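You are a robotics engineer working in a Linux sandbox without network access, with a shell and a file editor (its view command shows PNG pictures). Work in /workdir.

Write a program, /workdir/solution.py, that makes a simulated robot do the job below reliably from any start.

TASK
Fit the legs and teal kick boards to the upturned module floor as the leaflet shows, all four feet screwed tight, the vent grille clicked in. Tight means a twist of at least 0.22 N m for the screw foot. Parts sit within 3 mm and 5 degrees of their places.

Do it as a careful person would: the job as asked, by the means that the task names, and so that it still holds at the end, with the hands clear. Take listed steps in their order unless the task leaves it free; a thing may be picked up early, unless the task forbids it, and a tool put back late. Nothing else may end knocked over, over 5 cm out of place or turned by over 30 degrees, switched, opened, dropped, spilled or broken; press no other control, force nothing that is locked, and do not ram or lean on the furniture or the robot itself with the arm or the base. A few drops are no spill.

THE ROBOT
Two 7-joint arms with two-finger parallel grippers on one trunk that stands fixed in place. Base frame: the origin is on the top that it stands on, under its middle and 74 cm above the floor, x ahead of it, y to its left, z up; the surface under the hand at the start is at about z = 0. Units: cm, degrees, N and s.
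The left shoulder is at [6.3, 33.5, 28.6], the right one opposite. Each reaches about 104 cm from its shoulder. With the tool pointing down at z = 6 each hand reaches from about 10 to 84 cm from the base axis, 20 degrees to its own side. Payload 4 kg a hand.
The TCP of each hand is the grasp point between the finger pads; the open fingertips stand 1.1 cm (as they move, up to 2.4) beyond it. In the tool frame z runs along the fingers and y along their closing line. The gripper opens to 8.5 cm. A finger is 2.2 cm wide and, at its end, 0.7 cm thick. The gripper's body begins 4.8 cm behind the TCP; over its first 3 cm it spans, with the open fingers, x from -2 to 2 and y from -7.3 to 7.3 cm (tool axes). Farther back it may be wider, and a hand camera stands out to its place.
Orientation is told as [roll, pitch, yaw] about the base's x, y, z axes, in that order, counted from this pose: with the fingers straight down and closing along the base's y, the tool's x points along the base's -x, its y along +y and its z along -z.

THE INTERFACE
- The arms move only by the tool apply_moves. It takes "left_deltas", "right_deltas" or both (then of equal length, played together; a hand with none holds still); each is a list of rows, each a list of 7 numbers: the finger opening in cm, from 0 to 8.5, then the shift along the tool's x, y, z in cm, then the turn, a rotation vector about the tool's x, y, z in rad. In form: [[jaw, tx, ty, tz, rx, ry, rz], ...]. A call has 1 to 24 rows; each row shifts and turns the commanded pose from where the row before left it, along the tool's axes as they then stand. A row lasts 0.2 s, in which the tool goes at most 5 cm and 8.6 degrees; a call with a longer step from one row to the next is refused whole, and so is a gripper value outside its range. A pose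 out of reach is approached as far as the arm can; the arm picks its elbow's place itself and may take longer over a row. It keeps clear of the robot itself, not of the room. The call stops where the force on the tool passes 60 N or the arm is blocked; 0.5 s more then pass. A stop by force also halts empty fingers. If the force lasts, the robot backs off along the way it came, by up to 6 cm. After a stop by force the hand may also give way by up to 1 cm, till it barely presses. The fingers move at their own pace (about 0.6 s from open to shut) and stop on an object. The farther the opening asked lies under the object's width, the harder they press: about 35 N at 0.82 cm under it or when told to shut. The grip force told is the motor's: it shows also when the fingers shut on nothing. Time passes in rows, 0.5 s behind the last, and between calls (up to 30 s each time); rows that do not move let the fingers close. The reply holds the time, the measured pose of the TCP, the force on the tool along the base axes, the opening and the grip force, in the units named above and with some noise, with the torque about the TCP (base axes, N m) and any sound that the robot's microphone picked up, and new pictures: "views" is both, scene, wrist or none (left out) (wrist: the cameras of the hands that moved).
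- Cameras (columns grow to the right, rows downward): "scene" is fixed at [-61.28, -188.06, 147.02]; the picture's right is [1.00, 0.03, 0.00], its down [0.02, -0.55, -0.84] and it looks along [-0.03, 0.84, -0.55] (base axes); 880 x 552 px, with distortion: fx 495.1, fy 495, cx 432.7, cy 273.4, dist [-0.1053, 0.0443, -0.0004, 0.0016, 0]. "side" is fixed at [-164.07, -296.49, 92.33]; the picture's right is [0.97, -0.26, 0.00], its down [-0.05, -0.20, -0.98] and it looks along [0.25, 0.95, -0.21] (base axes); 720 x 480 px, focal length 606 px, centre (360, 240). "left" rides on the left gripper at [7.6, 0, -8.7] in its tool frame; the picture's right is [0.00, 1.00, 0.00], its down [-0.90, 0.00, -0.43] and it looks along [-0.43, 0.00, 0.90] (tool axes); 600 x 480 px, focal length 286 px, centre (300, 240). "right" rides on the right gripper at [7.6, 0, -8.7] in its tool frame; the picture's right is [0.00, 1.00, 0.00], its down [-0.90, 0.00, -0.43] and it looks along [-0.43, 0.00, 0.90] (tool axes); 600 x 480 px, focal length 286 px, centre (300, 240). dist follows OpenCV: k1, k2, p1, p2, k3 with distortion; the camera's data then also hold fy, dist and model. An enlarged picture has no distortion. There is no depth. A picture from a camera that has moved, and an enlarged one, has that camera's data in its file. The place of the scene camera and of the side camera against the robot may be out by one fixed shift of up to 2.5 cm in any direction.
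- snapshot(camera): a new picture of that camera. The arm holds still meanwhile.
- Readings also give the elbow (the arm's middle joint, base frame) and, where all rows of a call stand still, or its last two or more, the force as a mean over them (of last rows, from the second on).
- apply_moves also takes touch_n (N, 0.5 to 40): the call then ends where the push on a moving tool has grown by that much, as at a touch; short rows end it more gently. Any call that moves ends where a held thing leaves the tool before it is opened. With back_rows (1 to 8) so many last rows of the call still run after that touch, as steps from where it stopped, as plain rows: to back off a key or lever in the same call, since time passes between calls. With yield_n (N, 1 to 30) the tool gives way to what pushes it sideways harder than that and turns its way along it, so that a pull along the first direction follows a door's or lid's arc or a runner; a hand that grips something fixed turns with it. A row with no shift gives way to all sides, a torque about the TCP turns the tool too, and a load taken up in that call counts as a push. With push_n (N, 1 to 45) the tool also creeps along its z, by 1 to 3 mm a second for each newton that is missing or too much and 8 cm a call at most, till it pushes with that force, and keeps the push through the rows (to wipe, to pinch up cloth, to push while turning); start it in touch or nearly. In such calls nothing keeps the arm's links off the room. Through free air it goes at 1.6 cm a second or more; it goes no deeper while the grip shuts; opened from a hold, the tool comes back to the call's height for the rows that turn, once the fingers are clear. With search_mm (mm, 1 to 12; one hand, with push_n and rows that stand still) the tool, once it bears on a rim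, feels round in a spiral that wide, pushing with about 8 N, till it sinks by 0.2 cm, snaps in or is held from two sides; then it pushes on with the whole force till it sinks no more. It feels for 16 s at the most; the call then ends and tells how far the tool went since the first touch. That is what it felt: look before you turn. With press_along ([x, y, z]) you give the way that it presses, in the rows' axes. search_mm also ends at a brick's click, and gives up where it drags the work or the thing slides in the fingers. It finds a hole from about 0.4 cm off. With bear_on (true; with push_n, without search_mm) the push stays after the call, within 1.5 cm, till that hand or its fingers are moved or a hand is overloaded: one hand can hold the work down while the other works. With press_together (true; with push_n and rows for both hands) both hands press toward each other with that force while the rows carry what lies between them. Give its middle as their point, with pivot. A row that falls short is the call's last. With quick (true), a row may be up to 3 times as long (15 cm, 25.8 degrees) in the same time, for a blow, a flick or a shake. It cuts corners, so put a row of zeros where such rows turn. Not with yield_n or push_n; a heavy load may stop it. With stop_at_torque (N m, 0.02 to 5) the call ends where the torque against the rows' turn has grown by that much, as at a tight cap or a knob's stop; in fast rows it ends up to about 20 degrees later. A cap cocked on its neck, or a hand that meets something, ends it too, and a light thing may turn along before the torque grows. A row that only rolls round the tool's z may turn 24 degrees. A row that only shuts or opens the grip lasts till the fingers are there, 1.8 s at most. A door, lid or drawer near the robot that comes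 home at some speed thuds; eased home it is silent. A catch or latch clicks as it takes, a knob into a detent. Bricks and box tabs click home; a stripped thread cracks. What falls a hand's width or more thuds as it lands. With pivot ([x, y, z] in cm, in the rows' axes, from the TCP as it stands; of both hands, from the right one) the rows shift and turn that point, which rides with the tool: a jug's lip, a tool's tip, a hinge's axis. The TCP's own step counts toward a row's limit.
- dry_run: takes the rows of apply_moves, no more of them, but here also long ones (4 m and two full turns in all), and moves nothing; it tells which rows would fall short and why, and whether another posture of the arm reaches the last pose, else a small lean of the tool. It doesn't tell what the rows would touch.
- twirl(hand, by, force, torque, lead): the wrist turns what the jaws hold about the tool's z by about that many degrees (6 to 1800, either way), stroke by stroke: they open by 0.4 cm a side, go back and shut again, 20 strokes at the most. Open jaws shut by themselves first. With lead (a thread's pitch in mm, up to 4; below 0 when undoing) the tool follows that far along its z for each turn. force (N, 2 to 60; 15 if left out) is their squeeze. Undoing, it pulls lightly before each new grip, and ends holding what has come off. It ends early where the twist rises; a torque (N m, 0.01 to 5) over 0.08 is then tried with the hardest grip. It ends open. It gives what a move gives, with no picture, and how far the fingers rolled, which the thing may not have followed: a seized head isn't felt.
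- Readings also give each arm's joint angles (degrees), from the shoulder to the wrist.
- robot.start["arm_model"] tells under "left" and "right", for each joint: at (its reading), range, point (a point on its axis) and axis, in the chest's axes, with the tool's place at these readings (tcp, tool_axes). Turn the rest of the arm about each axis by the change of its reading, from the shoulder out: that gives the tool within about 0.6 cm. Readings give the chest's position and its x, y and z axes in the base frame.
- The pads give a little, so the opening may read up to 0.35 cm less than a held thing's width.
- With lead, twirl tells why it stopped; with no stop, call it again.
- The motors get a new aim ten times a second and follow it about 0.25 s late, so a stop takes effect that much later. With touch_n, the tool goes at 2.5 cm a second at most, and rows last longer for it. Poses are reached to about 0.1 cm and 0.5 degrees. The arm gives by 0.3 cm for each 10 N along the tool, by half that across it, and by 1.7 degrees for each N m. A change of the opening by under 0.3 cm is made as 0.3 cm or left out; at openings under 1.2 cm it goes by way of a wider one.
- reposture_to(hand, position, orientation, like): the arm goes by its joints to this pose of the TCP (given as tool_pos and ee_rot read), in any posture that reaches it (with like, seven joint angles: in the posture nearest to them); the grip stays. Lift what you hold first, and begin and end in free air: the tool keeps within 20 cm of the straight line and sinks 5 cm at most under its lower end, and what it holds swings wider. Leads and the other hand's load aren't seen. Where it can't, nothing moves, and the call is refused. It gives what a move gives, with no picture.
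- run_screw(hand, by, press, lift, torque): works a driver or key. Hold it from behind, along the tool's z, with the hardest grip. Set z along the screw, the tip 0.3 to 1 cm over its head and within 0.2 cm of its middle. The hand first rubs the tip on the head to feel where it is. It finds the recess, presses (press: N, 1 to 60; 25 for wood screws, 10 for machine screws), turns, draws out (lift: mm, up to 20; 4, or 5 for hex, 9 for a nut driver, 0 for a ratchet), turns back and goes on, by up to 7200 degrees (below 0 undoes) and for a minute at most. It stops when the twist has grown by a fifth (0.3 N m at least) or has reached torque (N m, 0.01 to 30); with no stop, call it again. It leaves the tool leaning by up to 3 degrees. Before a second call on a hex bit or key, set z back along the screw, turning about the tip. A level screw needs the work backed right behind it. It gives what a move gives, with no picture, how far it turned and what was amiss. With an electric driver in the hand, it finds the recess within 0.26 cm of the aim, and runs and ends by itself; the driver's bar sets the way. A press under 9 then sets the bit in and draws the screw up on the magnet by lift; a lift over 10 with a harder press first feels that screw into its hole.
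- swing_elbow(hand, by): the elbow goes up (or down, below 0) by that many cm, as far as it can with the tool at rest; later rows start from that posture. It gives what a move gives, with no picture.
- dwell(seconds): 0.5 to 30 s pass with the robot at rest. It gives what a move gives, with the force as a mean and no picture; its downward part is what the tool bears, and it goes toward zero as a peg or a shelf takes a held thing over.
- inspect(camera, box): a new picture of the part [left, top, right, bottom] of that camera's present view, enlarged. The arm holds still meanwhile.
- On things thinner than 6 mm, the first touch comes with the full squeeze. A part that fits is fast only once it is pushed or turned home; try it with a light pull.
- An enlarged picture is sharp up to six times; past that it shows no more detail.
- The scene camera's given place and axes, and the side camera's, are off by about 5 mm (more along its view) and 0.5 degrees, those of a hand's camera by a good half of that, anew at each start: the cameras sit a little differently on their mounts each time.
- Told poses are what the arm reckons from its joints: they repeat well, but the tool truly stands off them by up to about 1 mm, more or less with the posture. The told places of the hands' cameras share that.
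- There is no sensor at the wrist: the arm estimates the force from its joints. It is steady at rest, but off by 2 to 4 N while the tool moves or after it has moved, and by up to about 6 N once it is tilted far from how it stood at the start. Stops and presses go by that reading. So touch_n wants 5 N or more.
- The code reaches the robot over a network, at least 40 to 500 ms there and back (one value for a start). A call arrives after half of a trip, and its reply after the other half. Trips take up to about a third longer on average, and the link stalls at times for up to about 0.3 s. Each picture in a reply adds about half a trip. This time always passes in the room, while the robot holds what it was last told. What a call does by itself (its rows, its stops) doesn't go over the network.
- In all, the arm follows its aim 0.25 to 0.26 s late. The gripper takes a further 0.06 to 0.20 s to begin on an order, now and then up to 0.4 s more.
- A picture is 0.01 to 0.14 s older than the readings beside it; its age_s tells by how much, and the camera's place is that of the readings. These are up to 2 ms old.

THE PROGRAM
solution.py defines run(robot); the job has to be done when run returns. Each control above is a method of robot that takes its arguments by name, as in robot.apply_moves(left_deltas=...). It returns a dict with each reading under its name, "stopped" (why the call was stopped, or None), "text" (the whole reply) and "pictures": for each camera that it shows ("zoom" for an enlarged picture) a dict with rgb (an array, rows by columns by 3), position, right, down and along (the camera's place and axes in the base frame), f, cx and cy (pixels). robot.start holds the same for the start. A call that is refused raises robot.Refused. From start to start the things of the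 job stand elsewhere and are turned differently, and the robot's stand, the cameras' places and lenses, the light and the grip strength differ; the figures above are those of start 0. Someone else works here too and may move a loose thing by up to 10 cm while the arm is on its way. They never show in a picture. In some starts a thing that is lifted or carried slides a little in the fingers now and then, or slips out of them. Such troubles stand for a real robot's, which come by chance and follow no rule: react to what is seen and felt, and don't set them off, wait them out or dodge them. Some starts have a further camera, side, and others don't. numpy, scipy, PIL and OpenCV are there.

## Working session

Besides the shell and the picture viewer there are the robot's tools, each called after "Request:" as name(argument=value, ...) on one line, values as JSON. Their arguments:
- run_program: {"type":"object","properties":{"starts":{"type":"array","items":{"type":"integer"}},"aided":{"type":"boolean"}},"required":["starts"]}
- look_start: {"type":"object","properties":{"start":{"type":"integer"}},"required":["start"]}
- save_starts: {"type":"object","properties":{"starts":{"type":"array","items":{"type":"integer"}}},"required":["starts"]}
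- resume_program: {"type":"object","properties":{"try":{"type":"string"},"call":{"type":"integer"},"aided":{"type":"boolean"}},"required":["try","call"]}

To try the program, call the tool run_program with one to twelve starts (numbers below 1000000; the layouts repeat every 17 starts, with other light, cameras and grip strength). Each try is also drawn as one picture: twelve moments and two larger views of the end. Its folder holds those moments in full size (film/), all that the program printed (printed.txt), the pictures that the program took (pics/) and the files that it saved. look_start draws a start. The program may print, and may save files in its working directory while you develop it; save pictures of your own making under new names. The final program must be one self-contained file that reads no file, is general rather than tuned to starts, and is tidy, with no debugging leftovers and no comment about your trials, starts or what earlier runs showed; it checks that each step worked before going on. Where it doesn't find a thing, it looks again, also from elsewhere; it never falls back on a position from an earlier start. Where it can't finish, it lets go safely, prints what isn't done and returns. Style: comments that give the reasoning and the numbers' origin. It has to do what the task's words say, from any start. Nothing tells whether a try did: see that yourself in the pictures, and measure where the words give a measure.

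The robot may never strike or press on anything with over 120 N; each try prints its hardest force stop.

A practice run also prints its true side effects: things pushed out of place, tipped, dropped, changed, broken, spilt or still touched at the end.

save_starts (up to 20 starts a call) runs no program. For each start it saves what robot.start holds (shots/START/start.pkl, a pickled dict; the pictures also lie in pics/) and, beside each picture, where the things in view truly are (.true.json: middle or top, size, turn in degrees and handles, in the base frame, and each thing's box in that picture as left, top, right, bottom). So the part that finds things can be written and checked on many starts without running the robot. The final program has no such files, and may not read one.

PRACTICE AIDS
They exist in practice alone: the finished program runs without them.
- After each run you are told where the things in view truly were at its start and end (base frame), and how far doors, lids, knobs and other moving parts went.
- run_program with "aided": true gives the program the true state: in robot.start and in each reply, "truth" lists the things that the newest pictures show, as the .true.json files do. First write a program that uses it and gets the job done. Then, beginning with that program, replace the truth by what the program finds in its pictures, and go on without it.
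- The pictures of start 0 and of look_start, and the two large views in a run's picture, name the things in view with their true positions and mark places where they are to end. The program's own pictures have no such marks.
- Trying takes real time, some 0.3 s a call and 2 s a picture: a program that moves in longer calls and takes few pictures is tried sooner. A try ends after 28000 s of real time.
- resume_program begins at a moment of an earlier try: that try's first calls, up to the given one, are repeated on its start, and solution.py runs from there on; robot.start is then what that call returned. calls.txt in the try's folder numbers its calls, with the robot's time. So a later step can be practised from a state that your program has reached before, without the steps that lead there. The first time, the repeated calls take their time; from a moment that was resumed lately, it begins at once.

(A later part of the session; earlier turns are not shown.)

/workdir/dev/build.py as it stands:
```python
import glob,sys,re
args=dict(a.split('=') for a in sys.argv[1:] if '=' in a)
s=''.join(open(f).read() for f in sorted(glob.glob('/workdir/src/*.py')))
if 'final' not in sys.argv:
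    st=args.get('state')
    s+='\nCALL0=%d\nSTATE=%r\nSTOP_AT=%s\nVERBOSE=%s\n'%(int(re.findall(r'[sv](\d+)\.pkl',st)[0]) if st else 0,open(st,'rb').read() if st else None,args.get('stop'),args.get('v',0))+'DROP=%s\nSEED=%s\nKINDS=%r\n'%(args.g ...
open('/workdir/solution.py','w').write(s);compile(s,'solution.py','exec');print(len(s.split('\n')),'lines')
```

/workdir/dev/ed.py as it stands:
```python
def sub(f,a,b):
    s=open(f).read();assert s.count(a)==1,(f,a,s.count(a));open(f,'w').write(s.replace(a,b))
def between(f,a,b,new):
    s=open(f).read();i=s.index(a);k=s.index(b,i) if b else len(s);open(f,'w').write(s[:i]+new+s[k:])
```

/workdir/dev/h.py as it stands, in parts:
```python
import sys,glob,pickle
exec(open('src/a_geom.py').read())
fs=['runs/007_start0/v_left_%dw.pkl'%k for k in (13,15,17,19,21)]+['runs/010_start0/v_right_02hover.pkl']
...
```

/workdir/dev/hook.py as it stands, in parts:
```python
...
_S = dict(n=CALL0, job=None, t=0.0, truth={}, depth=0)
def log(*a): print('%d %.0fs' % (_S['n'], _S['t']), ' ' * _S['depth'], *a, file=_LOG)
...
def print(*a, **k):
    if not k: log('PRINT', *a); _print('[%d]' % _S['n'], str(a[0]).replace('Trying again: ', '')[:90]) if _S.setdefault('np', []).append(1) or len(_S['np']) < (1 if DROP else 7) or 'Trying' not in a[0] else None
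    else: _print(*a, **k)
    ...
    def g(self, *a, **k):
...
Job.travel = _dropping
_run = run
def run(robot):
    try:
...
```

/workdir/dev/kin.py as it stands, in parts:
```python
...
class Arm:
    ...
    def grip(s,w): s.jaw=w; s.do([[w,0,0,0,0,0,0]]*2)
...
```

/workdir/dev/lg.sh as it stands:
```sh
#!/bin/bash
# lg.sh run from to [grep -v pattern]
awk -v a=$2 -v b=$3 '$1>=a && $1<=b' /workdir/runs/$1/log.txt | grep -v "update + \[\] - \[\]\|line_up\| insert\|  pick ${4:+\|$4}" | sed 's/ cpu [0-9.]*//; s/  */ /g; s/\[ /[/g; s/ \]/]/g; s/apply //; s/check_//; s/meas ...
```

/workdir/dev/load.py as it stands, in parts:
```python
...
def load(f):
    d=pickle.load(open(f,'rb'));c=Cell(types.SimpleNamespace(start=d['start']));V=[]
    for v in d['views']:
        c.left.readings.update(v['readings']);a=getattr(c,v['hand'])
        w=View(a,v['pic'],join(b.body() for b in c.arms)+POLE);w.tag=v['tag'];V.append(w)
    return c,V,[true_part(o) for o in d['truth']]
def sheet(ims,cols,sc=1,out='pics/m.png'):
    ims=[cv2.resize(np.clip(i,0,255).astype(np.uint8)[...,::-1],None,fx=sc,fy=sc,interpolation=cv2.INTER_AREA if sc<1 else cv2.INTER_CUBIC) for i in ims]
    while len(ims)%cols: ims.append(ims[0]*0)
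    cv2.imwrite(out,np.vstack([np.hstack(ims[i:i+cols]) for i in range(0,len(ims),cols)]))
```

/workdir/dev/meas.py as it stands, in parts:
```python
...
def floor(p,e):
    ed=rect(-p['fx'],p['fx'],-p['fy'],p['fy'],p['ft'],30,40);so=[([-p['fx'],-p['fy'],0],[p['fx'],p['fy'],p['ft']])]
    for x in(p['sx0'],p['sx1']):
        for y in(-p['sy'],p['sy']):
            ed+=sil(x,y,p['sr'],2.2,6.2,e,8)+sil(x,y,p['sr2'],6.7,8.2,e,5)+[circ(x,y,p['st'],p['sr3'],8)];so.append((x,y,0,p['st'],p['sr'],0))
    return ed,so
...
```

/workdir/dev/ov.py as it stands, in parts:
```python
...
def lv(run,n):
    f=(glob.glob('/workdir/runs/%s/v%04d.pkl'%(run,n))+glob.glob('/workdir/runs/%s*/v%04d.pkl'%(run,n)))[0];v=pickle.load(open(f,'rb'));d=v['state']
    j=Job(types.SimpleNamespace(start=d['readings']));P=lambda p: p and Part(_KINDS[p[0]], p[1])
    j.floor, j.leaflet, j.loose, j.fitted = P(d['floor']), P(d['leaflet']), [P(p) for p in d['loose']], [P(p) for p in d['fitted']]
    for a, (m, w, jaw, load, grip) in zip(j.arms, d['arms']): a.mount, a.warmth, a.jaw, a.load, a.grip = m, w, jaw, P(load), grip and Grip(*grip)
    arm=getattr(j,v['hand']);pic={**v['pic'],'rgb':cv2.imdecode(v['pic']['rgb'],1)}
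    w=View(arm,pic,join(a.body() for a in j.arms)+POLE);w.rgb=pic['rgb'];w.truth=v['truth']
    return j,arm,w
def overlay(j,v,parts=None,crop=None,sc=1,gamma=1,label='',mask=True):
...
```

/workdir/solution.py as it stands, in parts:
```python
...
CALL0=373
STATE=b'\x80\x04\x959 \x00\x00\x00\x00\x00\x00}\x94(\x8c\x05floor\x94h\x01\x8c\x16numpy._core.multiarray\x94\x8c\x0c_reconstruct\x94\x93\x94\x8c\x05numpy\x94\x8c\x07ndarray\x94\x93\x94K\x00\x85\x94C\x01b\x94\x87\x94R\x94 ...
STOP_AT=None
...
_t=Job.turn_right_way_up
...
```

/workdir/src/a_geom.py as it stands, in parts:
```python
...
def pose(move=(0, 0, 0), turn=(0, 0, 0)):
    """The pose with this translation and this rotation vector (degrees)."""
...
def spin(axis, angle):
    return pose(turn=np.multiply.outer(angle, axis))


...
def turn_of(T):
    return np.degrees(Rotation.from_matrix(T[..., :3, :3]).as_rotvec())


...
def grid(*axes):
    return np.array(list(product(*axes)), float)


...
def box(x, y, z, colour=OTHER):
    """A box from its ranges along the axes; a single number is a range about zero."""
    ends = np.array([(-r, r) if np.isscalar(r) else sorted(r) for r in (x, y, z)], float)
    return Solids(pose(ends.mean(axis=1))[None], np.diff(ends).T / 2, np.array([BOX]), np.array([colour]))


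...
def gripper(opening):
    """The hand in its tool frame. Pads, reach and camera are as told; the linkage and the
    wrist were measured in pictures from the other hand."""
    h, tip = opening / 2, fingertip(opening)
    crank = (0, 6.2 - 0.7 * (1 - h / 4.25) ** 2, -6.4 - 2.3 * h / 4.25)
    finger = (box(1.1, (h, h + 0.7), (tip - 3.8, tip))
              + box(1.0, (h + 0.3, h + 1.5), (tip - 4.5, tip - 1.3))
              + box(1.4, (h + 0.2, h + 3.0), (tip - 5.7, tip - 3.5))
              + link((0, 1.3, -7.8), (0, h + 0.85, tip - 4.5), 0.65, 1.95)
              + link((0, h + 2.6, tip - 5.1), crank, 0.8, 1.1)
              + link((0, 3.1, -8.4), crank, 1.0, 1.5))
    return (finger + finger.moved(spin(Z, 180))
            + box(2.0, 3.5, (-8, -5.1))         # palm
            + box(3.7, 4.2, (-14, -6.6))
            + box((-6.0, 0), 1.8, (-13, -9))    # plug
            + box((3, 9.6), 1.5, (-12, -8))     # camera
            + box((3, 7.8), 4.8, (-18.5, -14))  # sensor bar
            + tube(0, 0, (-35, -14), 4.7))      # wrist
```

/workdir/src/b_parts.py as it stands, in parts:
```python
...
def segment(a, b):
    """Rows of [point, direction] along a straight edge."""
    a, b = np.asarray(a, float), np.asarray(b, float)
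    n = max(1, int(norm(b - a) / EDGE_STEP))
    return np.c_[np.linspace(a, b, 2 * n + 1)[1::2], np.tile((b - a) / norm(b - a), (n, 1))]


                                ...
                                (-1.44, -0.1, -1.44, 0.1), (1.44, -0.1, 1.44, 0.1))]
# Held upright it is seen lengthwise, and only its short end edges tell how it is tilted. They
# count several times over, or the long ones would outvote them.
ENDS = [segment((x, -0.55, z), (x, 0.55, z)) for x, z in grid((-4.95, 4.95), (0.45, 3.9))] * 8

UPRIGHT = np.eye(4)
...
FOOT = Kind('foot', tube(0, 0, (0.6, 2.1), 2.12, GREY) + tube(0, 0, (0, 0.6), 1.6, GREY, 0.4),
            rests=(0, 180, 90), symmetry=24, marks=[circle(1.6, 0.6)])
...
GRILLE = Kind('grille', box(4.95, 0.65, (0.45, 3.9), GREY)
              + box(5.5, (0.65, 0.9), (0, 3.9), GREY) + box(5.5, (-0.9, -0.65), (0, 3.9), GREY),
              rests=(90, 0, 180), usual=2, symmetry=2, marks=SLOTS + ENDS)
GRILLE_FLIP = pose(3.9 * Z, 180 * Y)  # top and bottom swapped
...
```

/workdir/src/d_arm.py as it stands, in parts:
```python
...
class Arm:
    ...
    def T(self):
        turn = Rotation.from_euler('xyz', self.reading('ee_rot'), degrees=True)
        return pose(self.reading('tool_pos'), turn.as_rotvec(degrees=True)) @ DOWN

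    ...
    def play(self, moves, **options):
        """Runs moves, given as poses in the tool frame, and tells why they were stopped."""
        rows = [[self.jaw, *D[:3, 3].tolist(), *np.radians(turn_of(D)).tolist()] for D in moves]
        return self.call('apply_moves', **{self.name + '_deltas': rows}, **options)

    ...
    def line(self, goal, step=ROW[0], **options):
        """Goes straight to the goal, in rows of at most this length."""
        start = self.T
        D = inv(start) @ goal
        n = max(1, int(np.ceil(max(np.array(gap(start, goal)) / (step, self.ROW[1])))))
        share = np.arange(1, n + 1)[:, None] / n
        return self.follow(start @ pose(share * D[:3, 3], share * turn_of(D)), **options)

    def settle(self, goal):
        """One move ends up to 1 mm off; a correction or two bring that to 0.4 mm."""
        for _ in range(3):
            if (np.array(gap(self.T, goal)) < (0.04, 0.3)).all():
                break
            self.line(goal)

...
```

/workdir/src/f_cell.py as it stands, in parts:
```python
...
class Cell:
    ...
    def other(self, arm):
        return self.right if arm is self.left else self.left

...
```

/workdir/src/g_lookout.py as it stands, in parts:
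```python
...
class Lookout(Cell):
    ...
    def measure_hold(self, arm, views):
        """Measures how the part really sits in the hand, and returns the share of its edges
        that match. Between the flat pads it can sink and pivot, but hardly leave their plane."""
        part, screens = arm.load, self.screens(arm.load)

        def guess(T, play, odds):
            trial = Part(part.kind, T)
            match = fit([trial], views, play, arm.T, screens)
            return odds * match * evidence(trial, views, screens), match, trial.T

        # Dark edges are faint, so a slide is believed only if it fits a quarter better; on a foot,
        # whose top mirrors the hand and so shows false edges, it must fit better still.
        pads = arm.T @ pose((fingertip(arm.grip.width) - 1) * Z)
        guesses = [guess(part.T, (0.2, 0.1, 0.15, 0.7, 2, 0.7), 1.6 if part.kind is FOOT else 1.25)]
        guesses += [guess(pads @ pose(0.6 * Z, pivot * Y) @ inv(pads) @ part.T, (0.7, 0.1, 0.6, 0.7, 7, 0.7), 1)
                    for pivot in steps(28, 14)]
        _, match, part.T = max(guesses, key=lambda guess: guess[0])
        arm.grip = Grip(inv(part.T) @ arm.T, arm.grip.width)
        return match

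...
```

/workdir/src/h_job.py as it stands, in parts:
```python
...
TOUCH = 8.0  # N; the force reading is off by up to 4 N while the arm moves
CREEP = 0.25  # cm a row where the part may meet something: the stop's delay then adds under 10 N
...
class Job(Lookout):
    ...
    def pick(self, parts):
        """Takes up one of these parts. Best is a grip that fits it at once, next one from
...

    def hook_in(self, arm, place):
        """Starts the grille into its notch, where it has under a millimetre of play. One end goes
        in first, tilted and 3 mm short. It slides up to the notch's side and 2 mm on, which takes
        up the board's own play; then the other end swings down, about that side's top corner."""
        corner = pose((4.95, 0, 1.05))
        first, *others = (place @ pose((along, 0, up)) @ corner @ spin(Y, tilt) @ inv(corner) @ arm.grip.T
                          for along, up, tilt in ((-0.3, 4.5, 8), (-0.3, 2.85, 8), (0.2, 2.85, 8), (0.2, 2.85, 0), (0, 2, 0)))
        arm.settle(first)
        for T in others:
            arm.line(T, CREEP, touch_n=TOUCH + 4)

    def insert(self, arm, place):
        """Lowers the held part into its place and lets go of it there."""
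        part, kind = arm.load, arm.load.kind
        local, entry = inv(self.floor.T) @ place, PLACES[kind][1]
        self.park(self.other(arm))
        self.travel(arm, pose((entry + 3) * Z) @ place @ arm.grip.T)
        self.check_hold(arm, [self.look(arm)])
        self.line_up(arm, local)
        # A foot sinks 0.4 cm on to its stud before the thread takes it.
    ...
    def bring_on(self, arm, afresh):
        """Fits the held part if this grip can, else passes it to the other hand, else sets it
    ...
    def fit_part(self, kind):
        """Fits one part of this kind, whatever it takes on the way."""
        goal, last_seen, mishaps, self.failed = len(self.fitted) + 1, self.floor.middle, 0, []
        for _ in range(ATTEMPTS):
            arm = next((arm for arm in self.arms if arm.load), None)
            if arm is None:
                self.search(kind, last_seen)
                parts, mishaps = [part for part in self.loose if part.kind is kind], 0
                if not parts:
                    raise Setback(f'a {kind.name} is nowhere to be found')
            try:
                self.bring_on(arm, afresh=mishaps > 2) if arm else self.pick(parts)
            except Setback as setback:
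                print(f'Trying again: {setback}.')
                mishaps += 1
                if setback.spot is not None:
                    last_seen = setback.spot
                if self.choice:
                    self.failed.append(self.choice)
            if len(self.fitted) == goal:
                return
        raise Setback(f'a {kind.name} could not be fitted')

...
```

View /workdir/pics/m.png

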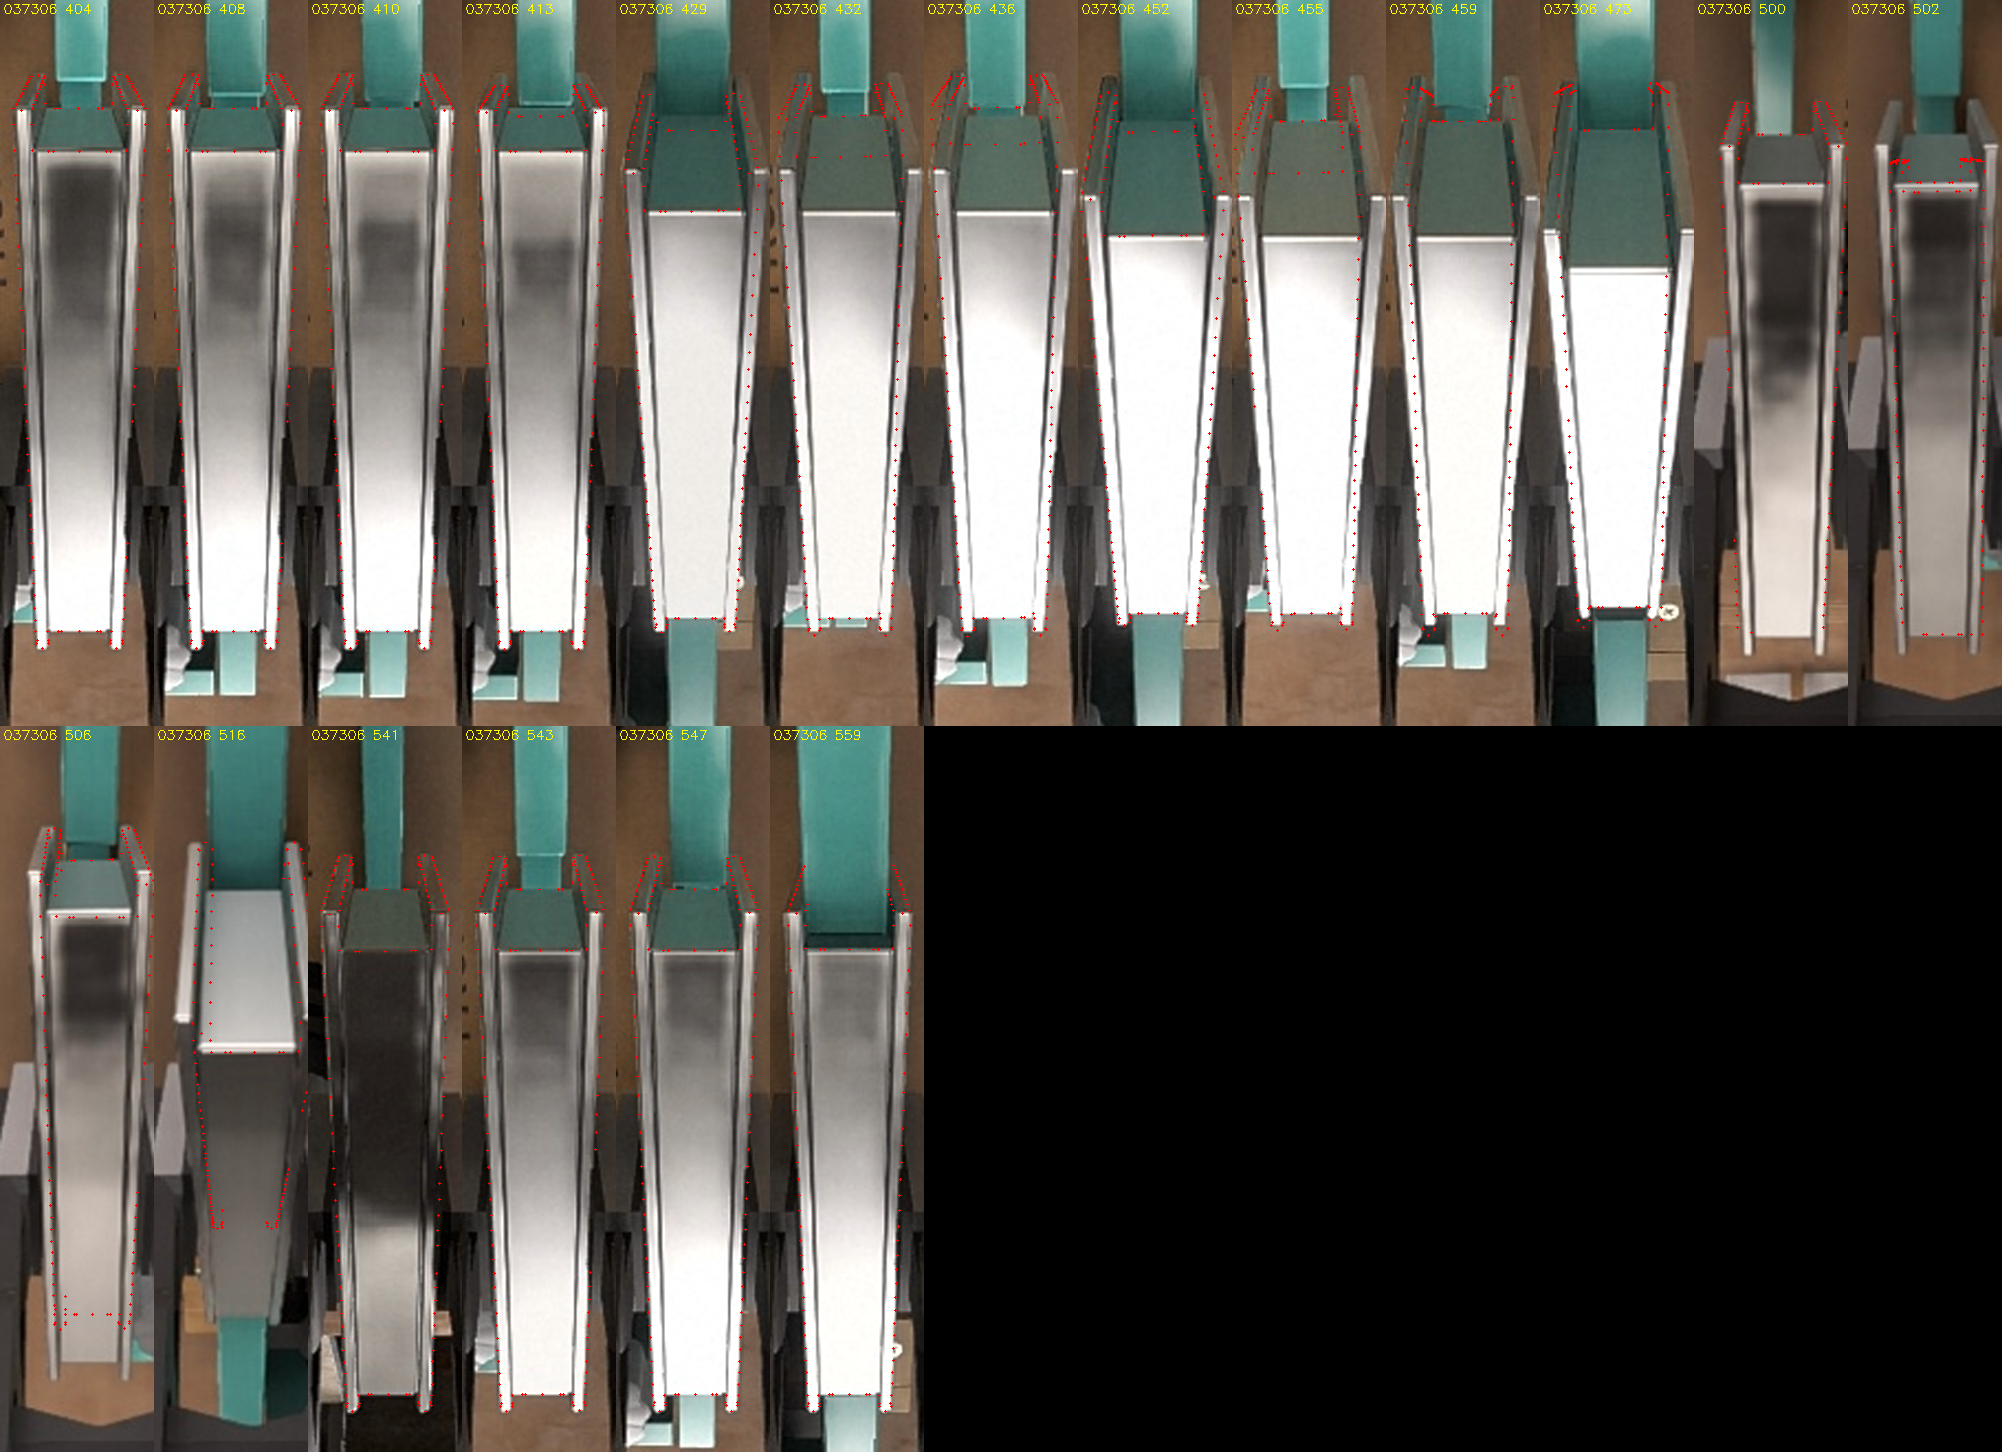

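```bash
cd /workdir; python - <<'P'
import sys; sys.path.insert(0,'dev')
from ed import *
sub('src/b_parts.py','''# Held upright it is seen lengthwise, and only its short end edges tell how it is tilted. They
# count several times over, or the long ones would outvote them.
ENDS = [segment((x, -0.55, z), (x, 0.55, z)) for x, z in grid((-4.95, 4.95), (0.45, 3.9))] * 8
''','''# Held upright it is seen lengthwise, and only the ends of its top tell where it sits. They
# count several times over, or the long edges would outvote them.
ENDS = [segment((x, -0.55, 3.9), (x, 0.55, 3.9)) for x in (-4.95, 4.95)] * 10
''')
sub('src/a_geom.py','box(2.0, 3.5, (-8, -5.1))  ','box(2.0, 3.5, (-8, -5.5))  ')
sub('src/g_lookout.py','''        guesses = [guess(part.T, (0.2, 0.1, 0.15, 0.7, 2, 0.7), 1.6 if part.kind is FOOT else 1.25)]
''','''        # The holder's camera alone would misjudge a small tilt of the grille, so that is kept as it was.
        tilt = 0 if part.kind is GRILLE and len(views) == 1 else 2
        guesses = [guess(part.T, (0.2, 0.1, 0.15, 0.7, tilt, 0.7), 1.6 if part.kind is FOOT else 1.25)]
''')
P
cat > dev/gs.py <<'P'
# replay the holds of the grille in sequence from the pass-over or pick on
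import sys
_a=sys.argv[1:];sys.argv=['x'];__name__='x'
exec(open('/workdir/dev/ov.py').read())
G=[g for g in pickle.load(open('/workdir/dev/gviews.pkl','rb')) if g[2]<-0.7 and g[0].startswith(tuple(_a))]
ims=[];last=None
for run,n,_,_ in G:
    L=[l for l in open('/workdir/runs/%s/log.txt'%run) if l[0].isdigit()]
    j,arm,v=lv(run,n);views=[v]
    fresh=last is None or last[0]!=run or last[1]!=arm.name or any(' pick' in l for l in L if last[2]<=int(l.split()[0])<n)
    if not fresh:
        if stop or any("'touch_n': 8" in l for l in L if last[2]<int(l.split()[0])<n): stop=True;last=run,arm.name,n;continue
        arm.grip=grip
    else:
        stop=False
        if os.path.exists('/workdir/runs/%s/v%04d.pkl'%(run,n+1)):
            j2,a2,v2=lv(run,n+1);v2.arm=j.other(arm);v2.arm.mount=a2.mount;views.append(v2)
    T0=arm.load.T=arm.T@arm.grip.hold
    m=j.measure_hold(arm,views);D=inv(T0)@arm.load.T;grip=arm.grip;last=run,arm.name,n
    print(run[:3],run[9:],n,len(views),'new' if fresh else '   ','m %.2f'%m,D[:3,3],'%.1f'%turn_of(D)[1])
    ims.append(overlay(j,v,[arm.load],crop=(265,110,335,440),sc=1.7,label=run[9:]+' %d'%n,mask=False))
sheet(ims,16)
P
time python dev/gs.py 035
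```

```text
035 300 383 2 new m 0.87 [ 0.02  0.02 -0.08] -0.1
035 300 387 1     m 0.77 [-0.04  0.01  0.  ] 0.0
035 300 389 1     m 0.77 [ 0.   -0.    0.01] 0.0
035 301 395 2 new m 0.88 [0.07 0.01 0.03] 0.1
035 301 401 1     m 0.83 [ 0.01 -0.01 -0.01] -0.0
035 301 405 1     m 0.84 [-0. -0.  0.] -0.0
035 302 469 2 new m 0.83 [-0.14  0.02 -0.07] 0.1
035 302 473 1     m 0.75 [ 0.16 -0.01 -0.31] -2.8
035 302 475 1     m 0.82 [ 0.09 -0.03 -0.11] 0.0
035 302 479 1     m 0.79 [-0.    0.02  0.01] -0.0
035 303 432 2 new m 0.67 [ 0.07 -0.03  0.06] -0.7
035 303 437 1     m 0.79 [-0.02  0.03  0.03] -0.0
035 303 441 1     m 0.78 [-0.   -0.01  0.01] 0.0
035 303 445 1     m 0.82 [-0.   -0.02 -0.  ] 0.0
035 304 383 2 new m 0.81 [ 0.22  0.02 -0.02] 0.6
035 304 387 1     m 0.88 [-0.04  0.04 -0.01] 0.0
035 304 390 1     m 0.85 [-0.   -0.    0.01] 0.0
035 305 388 2 new m 0.90 [-0.18 -0.03 -0.  ] -0.0
035 305 392 1     m 0.84 [ 0.1   0.02 -0.13] 0.0
035 305 396 1     m 0.82 [-0.14 -0.    0.1 ] -0.0
035 306 397 2 new m 0.85 [-0.19  0.01 -0.09] 0.1
035 306 402 1     m 0.75 [-0.03  0.03  0.07] 0.0
035 306 406 1     m 0.81 [-0.01  0.01 -0.01] 0.0
035 306 457 1 new m 0.80 [-0.14  0.07 -0.01] 0.0
035 306 459 1     m 0.80 [ 0.03 -0.02  0.01] -0.0
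035 306 462 1     m 0.83 [0.17 0.02 0.02] -0.0
035 307 386 1 new m 0.74 [-0.03 -0.03 -0.02] 0.0
035 307 388 1     m 0.82 [ 0.01 -0.02 -0.  ] 0.0
035 307 392 1     m 0.81 [-0.01  0.02 -0.01] -0.0
035 308 408 2 new m 0.85 [-0.09  0.04  0.01] 0.1
035 308 413 1     m 0.79 [-0.07 -0.01 -0.12] -0.0
035 308 415 1     m 0.84 [ 0.14  0.05 -0.1 ] 0.0
035 308 419 1     m 0.82 [-0.02 -0.01  0.01] -0.0
035 309 377 2 new m 0.93 [ 0.05 -0.04 -0.09] -0.2
035 309 381 1     m 0.89 [ 0.1   0.03 -0.03] 0.0
035 309 385 1     m 0.86 [ 0.    0.   -0.01] 0.0
035 310 409 2 new m 0.79 [-0.03  0.03 -0.07] 0.5
035 310 414 1     m 0.75 [-0.02  0.02  0.03] -0.0
035 310 417 1     m 0.82 [-0.    0.   -0.01] 0.0
035 310 421 1     m 0.79 [0.01 0.01 0.02] -0.0
035 311 398 2 new m 0.66 [-0.1   0.01  0.16] 2.0
035 311 402 1     m 0.90 [ 0.59 -0.02 -0.99] -4.9
035 311 404 1     m 0.88 [0.   0.01 0.01] 0.0
035 311 408 1     m 0.89 [-0.01  0.   -0.03] -0.0
035 311 412 1     m 0.89 [ 0.01 -0.01  0.02] -0.0
real	0m27.688s
user	0m50.003s
sys	0m1.507s
```

View /workdir/pics/m.png

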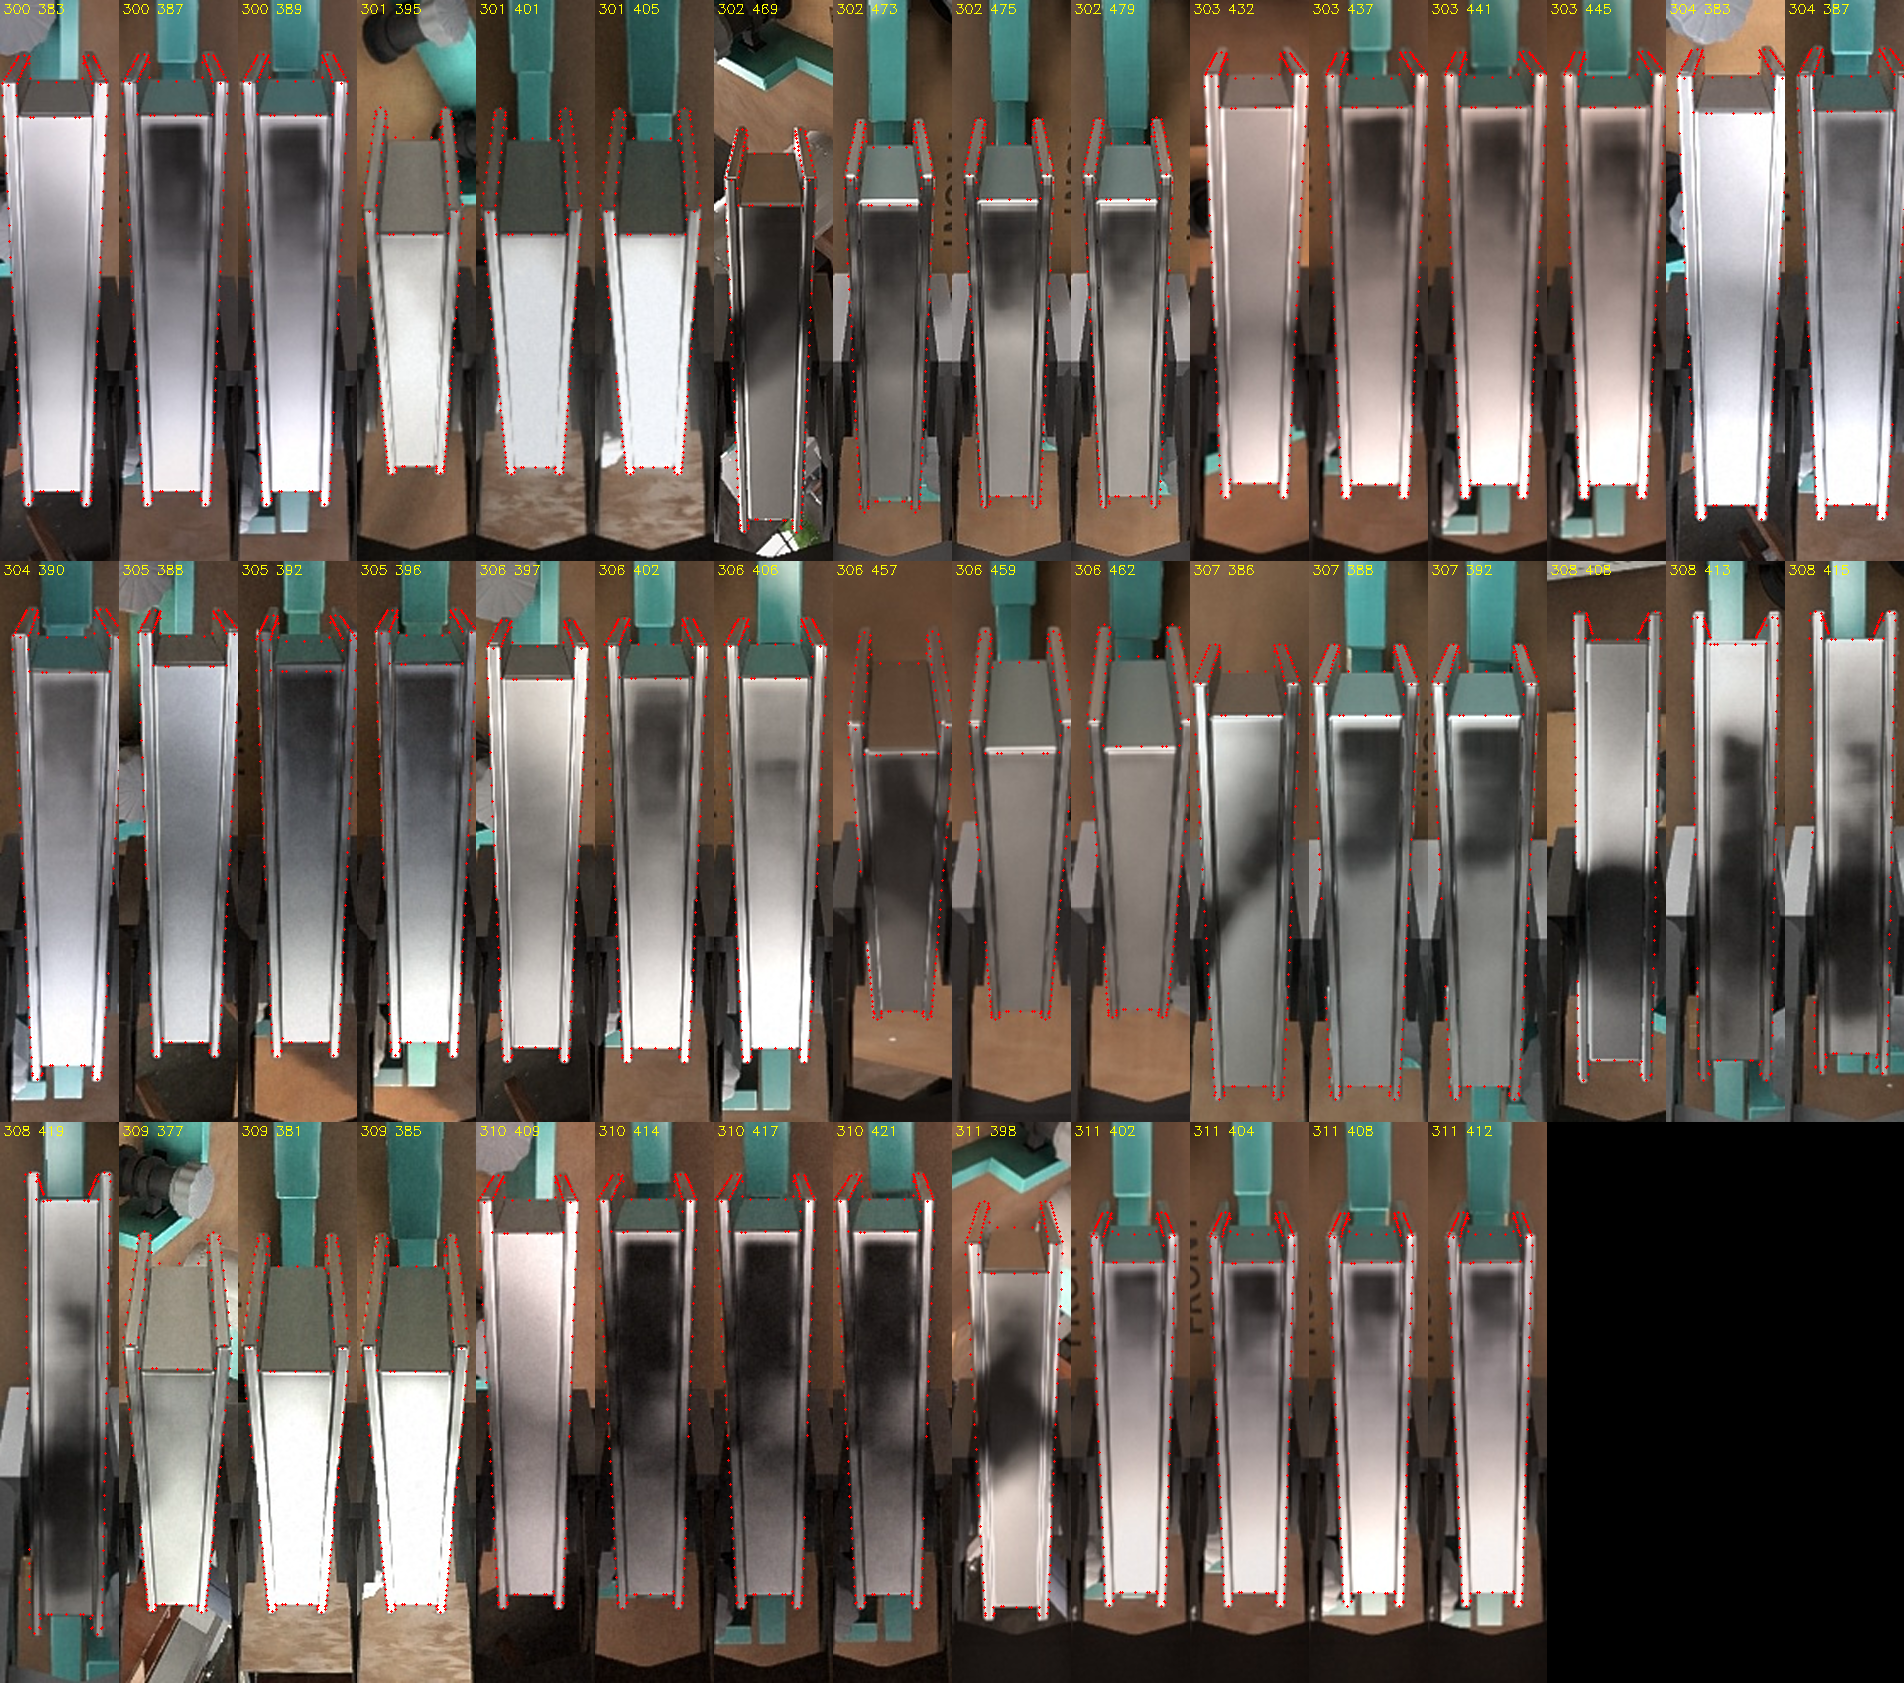

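```bash
cd /workdir; python - <<'P'
import sys; sys.path.insert(0,'dev')
from ed import *
f='src/h_job.py'
between(f,'    def hook_in(','    def insert(','''    def hook_in(self, arm, place):
        """Works the grille down its notch, where it has under a millimetre of play. One end goes
        in first, tilted and 3 mm short. It slides up to the notch's side and 2 mm on, which takes
        up the board's own play; then the other end swings down, about that side's top corner."""
        corner = pose((4.95, 0, 1.05))
        stages = (-0.3, 4.5, 8), (-0.3, 2.85, 8), (0.2, 2.85, 8), (0.2, 2.85, 0), (0.2, 2.3, 0), (0, 1.8, 0), (0, 0.6, 0)
        first, *others = (place @ pose((along, 0, up)) @ corner @ spin(Y, tilt) @ inv(corner) @ arm.grip.T
                          for along, up, tilt in stages)
        arm.settle(first)
        for T in others:
            arm.line(T, CREEP, touch_n=TOUCH + 6)

''')
sub(f,'''                self.bring_on(arm, afresh=mishaps > 2) if arm else self.pick(parts)
''','''                # The grille tilts in the fingers at any mishap; on the bench it comes square again.
                self.bring_on(arm, afresh=mishaps > (0 if kind is GRILLE else 2)) if arm else self.pick(parts)
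''')
P
python - <<'P'
# resume state with the hold as the two cameras gave it
import sys;sys.argv=['x'];__name__='x'
exec(open('/workdir/dev/ov.py').read())
j,arm,v=lv('035_start306',397);j2,a2,v2=lv('035_start306',398);v2.arm=j.other(arm);v2.arm.mount=a2.mount
j.measure_hold(arm,[v,v2])
d=pickle.load(open('runs/035_start306/v0402.pkl','rb'));a=list(d['state']['arms'][0]);print(inv(a[4][0])@arm.grip.T);a[4]=(arm.grip.T,a[4][1]);d['state']['arms'][0]=tuple(a)
os.makedirs('dev/st',exist_ok=True);pickle.dump(d['state'],open('dev/st/s0402.pkl','wb'))
P
python dev/build.py state=dev/st/s0402.pkl
```

```text
[[ 1.   -0.   -0.    0.  ]
 [ 0.    1.   -0.    0.  ]
 [ 0.    0.    1.   -0.01]
 [ 0.    0.    0.    1.  ]]
1927 lines
```

Request:
resume_program(try="035_start306", call=402)

```text
start 306: the program ran to its end; ended at 1701 s after 34 calls; force stops 0; side effects: none; picture: runs/038_start306/film.png
truly, at the start (base frame, cm): plinth leg middle [14.7, -36.0, 2.8], turned 165.0 degrees; plinth leg middle [14.7, -45.3, 2.8], turned -38.0 degrees; plinth leg middle [57.4, -43.3, 2.8], turned -99.0 degrees; plinth leg middle [32.2, -26.2, 2.8], turned -107.0 degrees; short kick board middle [34.5, 18.0, 3.4], turned 0.0 degrees; short kick board middle [34.5, 27.0, 3.4], turned 0.0 degrees; long kick board middle [35.5, 35.8, 3.4], turned 0.0 degrees; screw foot middle [35.3, -37.6, 1.1], turned 139.0 degrees; screw foot middle [23.7, -40.9, 1.1], turned -39.0 degrees; screw foot middle [47.3, -10.5, 1.1], turned -102.0 degrees; vent grille middle [44.4, -33.1, 0.9], turned 115.0 degrees; plinth leaflet middle [61.9, -8.2, 13.3], turned -90.0 degrees; module floor middle [32.5, -5.0, 4.3], turned -90.0 degrees
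truly, at the end (base frame, cm): plinth leg middle [38.3, 4.4, 4.6], turned 90.0 degrees; plinth leg middle [26.6, -14.6, 4.6], turned 68.0 degrees; plinth leg middle [38.3, -14.6, 4.6], turned -52.0 degrees; plinth leg middle [26.6, 4.4, 4.6], turned -61.0 degrees; short kick board middle [32.4, 5.8, 4.7], turned -180.0 degrees; short kick board middle [32.4, -16.0, 4.7], turned 0.0 degrees; long kick board middle [25.4, -5.2, 4.7], turned -90.0 degrees; screw foot middle [26.7, -14.6, 8.4], turned -166.0 degrees; screw foot middle [38.3, 4.5, 8.4], turned -165.0 degrees; screw foot middle [26.7, 4.4, 8.4], turned 47.0 degrees; screw foot middle [38.3, -14.5, 8.4], turned 133.0 degrees; vent grille middle [23.1, -5.2, 5.7], turned 91.0 degrees
[436] Done: legs, kick boards, feet and grille are fitted.
```

```bash
cd /workdir; W=150 dev/lg.sh 038_start306 400 580 travel | sed 's/the force on the tool changed by as much as was asked.*//; s/(left hand)//; s/(right hand)//'
```

```text
402 0s === fit_part grille
404 1646s hold m 0.93 d [-0.25 0.04 0.36] [0.06 -3.65 -0.14] at [23.1 -4.69 12.23]
408 1652s hold m 0.92 d [-0. 0.02 -0.01] [0.15 0. -0.06] at [23.14 -4.93 10.31]
408 1652s floor m 0.50 [-0. 0.04 0.19]
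414 1661s . l 7 {'touch_n': 14.0} [23.12 -3.92 11.13] F [-0.1 -0.9 1.3] w 1.79 
415 1662s . l 3 {'touch_n': 14.0} [23.18 -3.54 11.13] F [0.9 -0.8 -0.1] w 1.79 
416 1664s . l 3 {'touch_n': 14.0} [23.29 -3.83 10.68] F [0. -0.9 1.2] w 1.79 
417 1665s . l 3 {'touch_n': 14.0} [23.11 -3.83 9.97] F [0.2 1.2 0.8] w 1.79 
418 1666s . l 2 {'touch_n': 14.0} [23.12 -3.87 9.52] F [0. 3.4 2.5] w 1.79 
419 1668s . l 5 {'touch_n': 14.0} [23.13 -3.95 8.42] F [-0.8 7.6 6.7] w 1.79 
420 1670s . l 3 {'touch_n': 8.0} [23.15 -3.95 8.23] F [-1.3 0.1 1.8] w 1.79 stopped in row 3 : the force on the tool changed by as much as 
421 1672s . l 2 {'touch_n': 8.0} [23.15 -3.95 8.18] F [-1. -0.3 1.9] w 1.79 stopped in row 2 : the force on the tool changed by as much as 
422 1673s hold m 0.93 d [-0. -0. 0.] [-0.01 0. -0.] at [23.11 -4.79 6.09]
423 1675s click left grille
429 1684s . l 10 {'touch_n': 8.0} [23.12 -4.86 10.12] F [0.6 -0.3 2.7] w 0.0 
430 1687s . l 14 {'touch_n': 20} [23.16 -4.95 10.12] F [0.2 -0.7 2.7] w 0.0 stopped in row 9 : the force on the tool changed by as much as 
431 1691s . l 14 {'touch_n': 30} [23.2 -4.96 10.01] F [0.3 -0.9 2.8] w 0.0 stopped in row 14 : the force on the tool changed by as much as 
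435 1696s floor m 0.67 [0.02 -0.07 0.12]
435 1696s in_place grille True [-0. 0.04 -0.11 0.85]
436 1701s PRINT Done: legs, kick boards, feet and grille are fitted.
436 1701s END
```

```bash
cd /workdir; python - <<'P'
import sys; sys.path.insert(0,'dev')
from ed import *
sub('dev/build.py',"+open('/workdir/dev/hook.py').read()","+'WRONG=%s\\n'%args.get('wrong',0)+open('/workdir/dev/hook.py').read()")
sub('dev/hook.py','''_run = run
''','''_t = Job.turn_right_way_up
def _wrong(s, g):
    _t(s, g)
    if WRONG and not _S.get('w') and np.random.default_rng(abs(int(1e4 * s.floor.T[0, 3]))).random() < WRONG:
        g.T = g.T @ GRILLE_FLIP; log('PRINT', 'WRONGWAY')
    _S['w'] = 1
Job.turn_right_way_up = _wrong
_run = run
''')
P
python dev/build.py drop=0.3 seed=5 wrong=0.5 state=dev/st/s0402.pkl
```

```text
1935 lines
```

Request:
resume_program(try="035_start306", call=402)

```text
start 306: the program ran to its end; ended at 2551 s after 351 calls; force stops 0; side effects: none; picture: runs/039_start306/film.png
truly, at the start (base frame, cm): plinth leg middle [14.7, -36.0, 2.8], turned 165.0 degrees; plinth leg middle [14.7, -45.3, 2.8], turned -38.0 degrees; plinth leg middle [57.4, -43.3, 2.8], turned -99.0 degrees; plinth leg middle [32.2, -26.2, 2.8], turned -107.0 degrees; short kick board middle [34.5, 18.0, 3.4], turned 0.0 degrees; short kick board middle [34.5, 27.0, 3.4], turned 0.0 degrees; long kick board middle [35.5, 35.8, 3.4], turned 0.0 degrees; screw foot middle [35.3, -37.6, 1.1], turned 139.0 degrees; screw foot middle [23.7, -40.9, 1.1], turned -39.0 degrees; screw foot middle [47.3, -10.5, 1.1], turned -102.0 degrees; vent grille middle [44.4, -33.1, 0.9], turned 115.0 degrees; plinth leaflet middle [61.9, -8.2, 13.3], turned -90.0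 degrees; module floor middle [32.5, -5.0, 4.3], turned -90.0 degrees
truly, at the end (base frame, cm): plinth leg middle [36.8, 4.4, 4.9], turned 92.0 degrees; plinth leg middle [25.9, -15.0, 5.7], turned 71.0 degrees; plinth leg middle [37.5, -14.6, 5.0], turned -50.0 degrees; plinth leg middle [25.2, 3.9, 5.6], turned -59.0 degrees; short kick board middle [30.9, 5.3, 5.0], turned -178.0 degrees; short kick board middle [31.8, -16.2, 5.4], turned 3.0 degrees; long kick board middle [24.4, -5.6, 5.8], turned -88.0 degrees; screw foot middle [26.2, -15.0, 9.5], turned -163.0 degrees; screw foot middle [37.0, 4.4, 8.7], turned -162.0 degrees; screw foot middle [25.4, 4.0, 9.4], turned 50.0 degrees; screw foot middle [37.8, -14.5, 8.8], turned 135.0 degrees; vent grille middle [31.1, -32.0, 2.0], turned -180.0 degrees
[753] Not done: a grille could not be fitted; still to be fitted: 1 x grille
```

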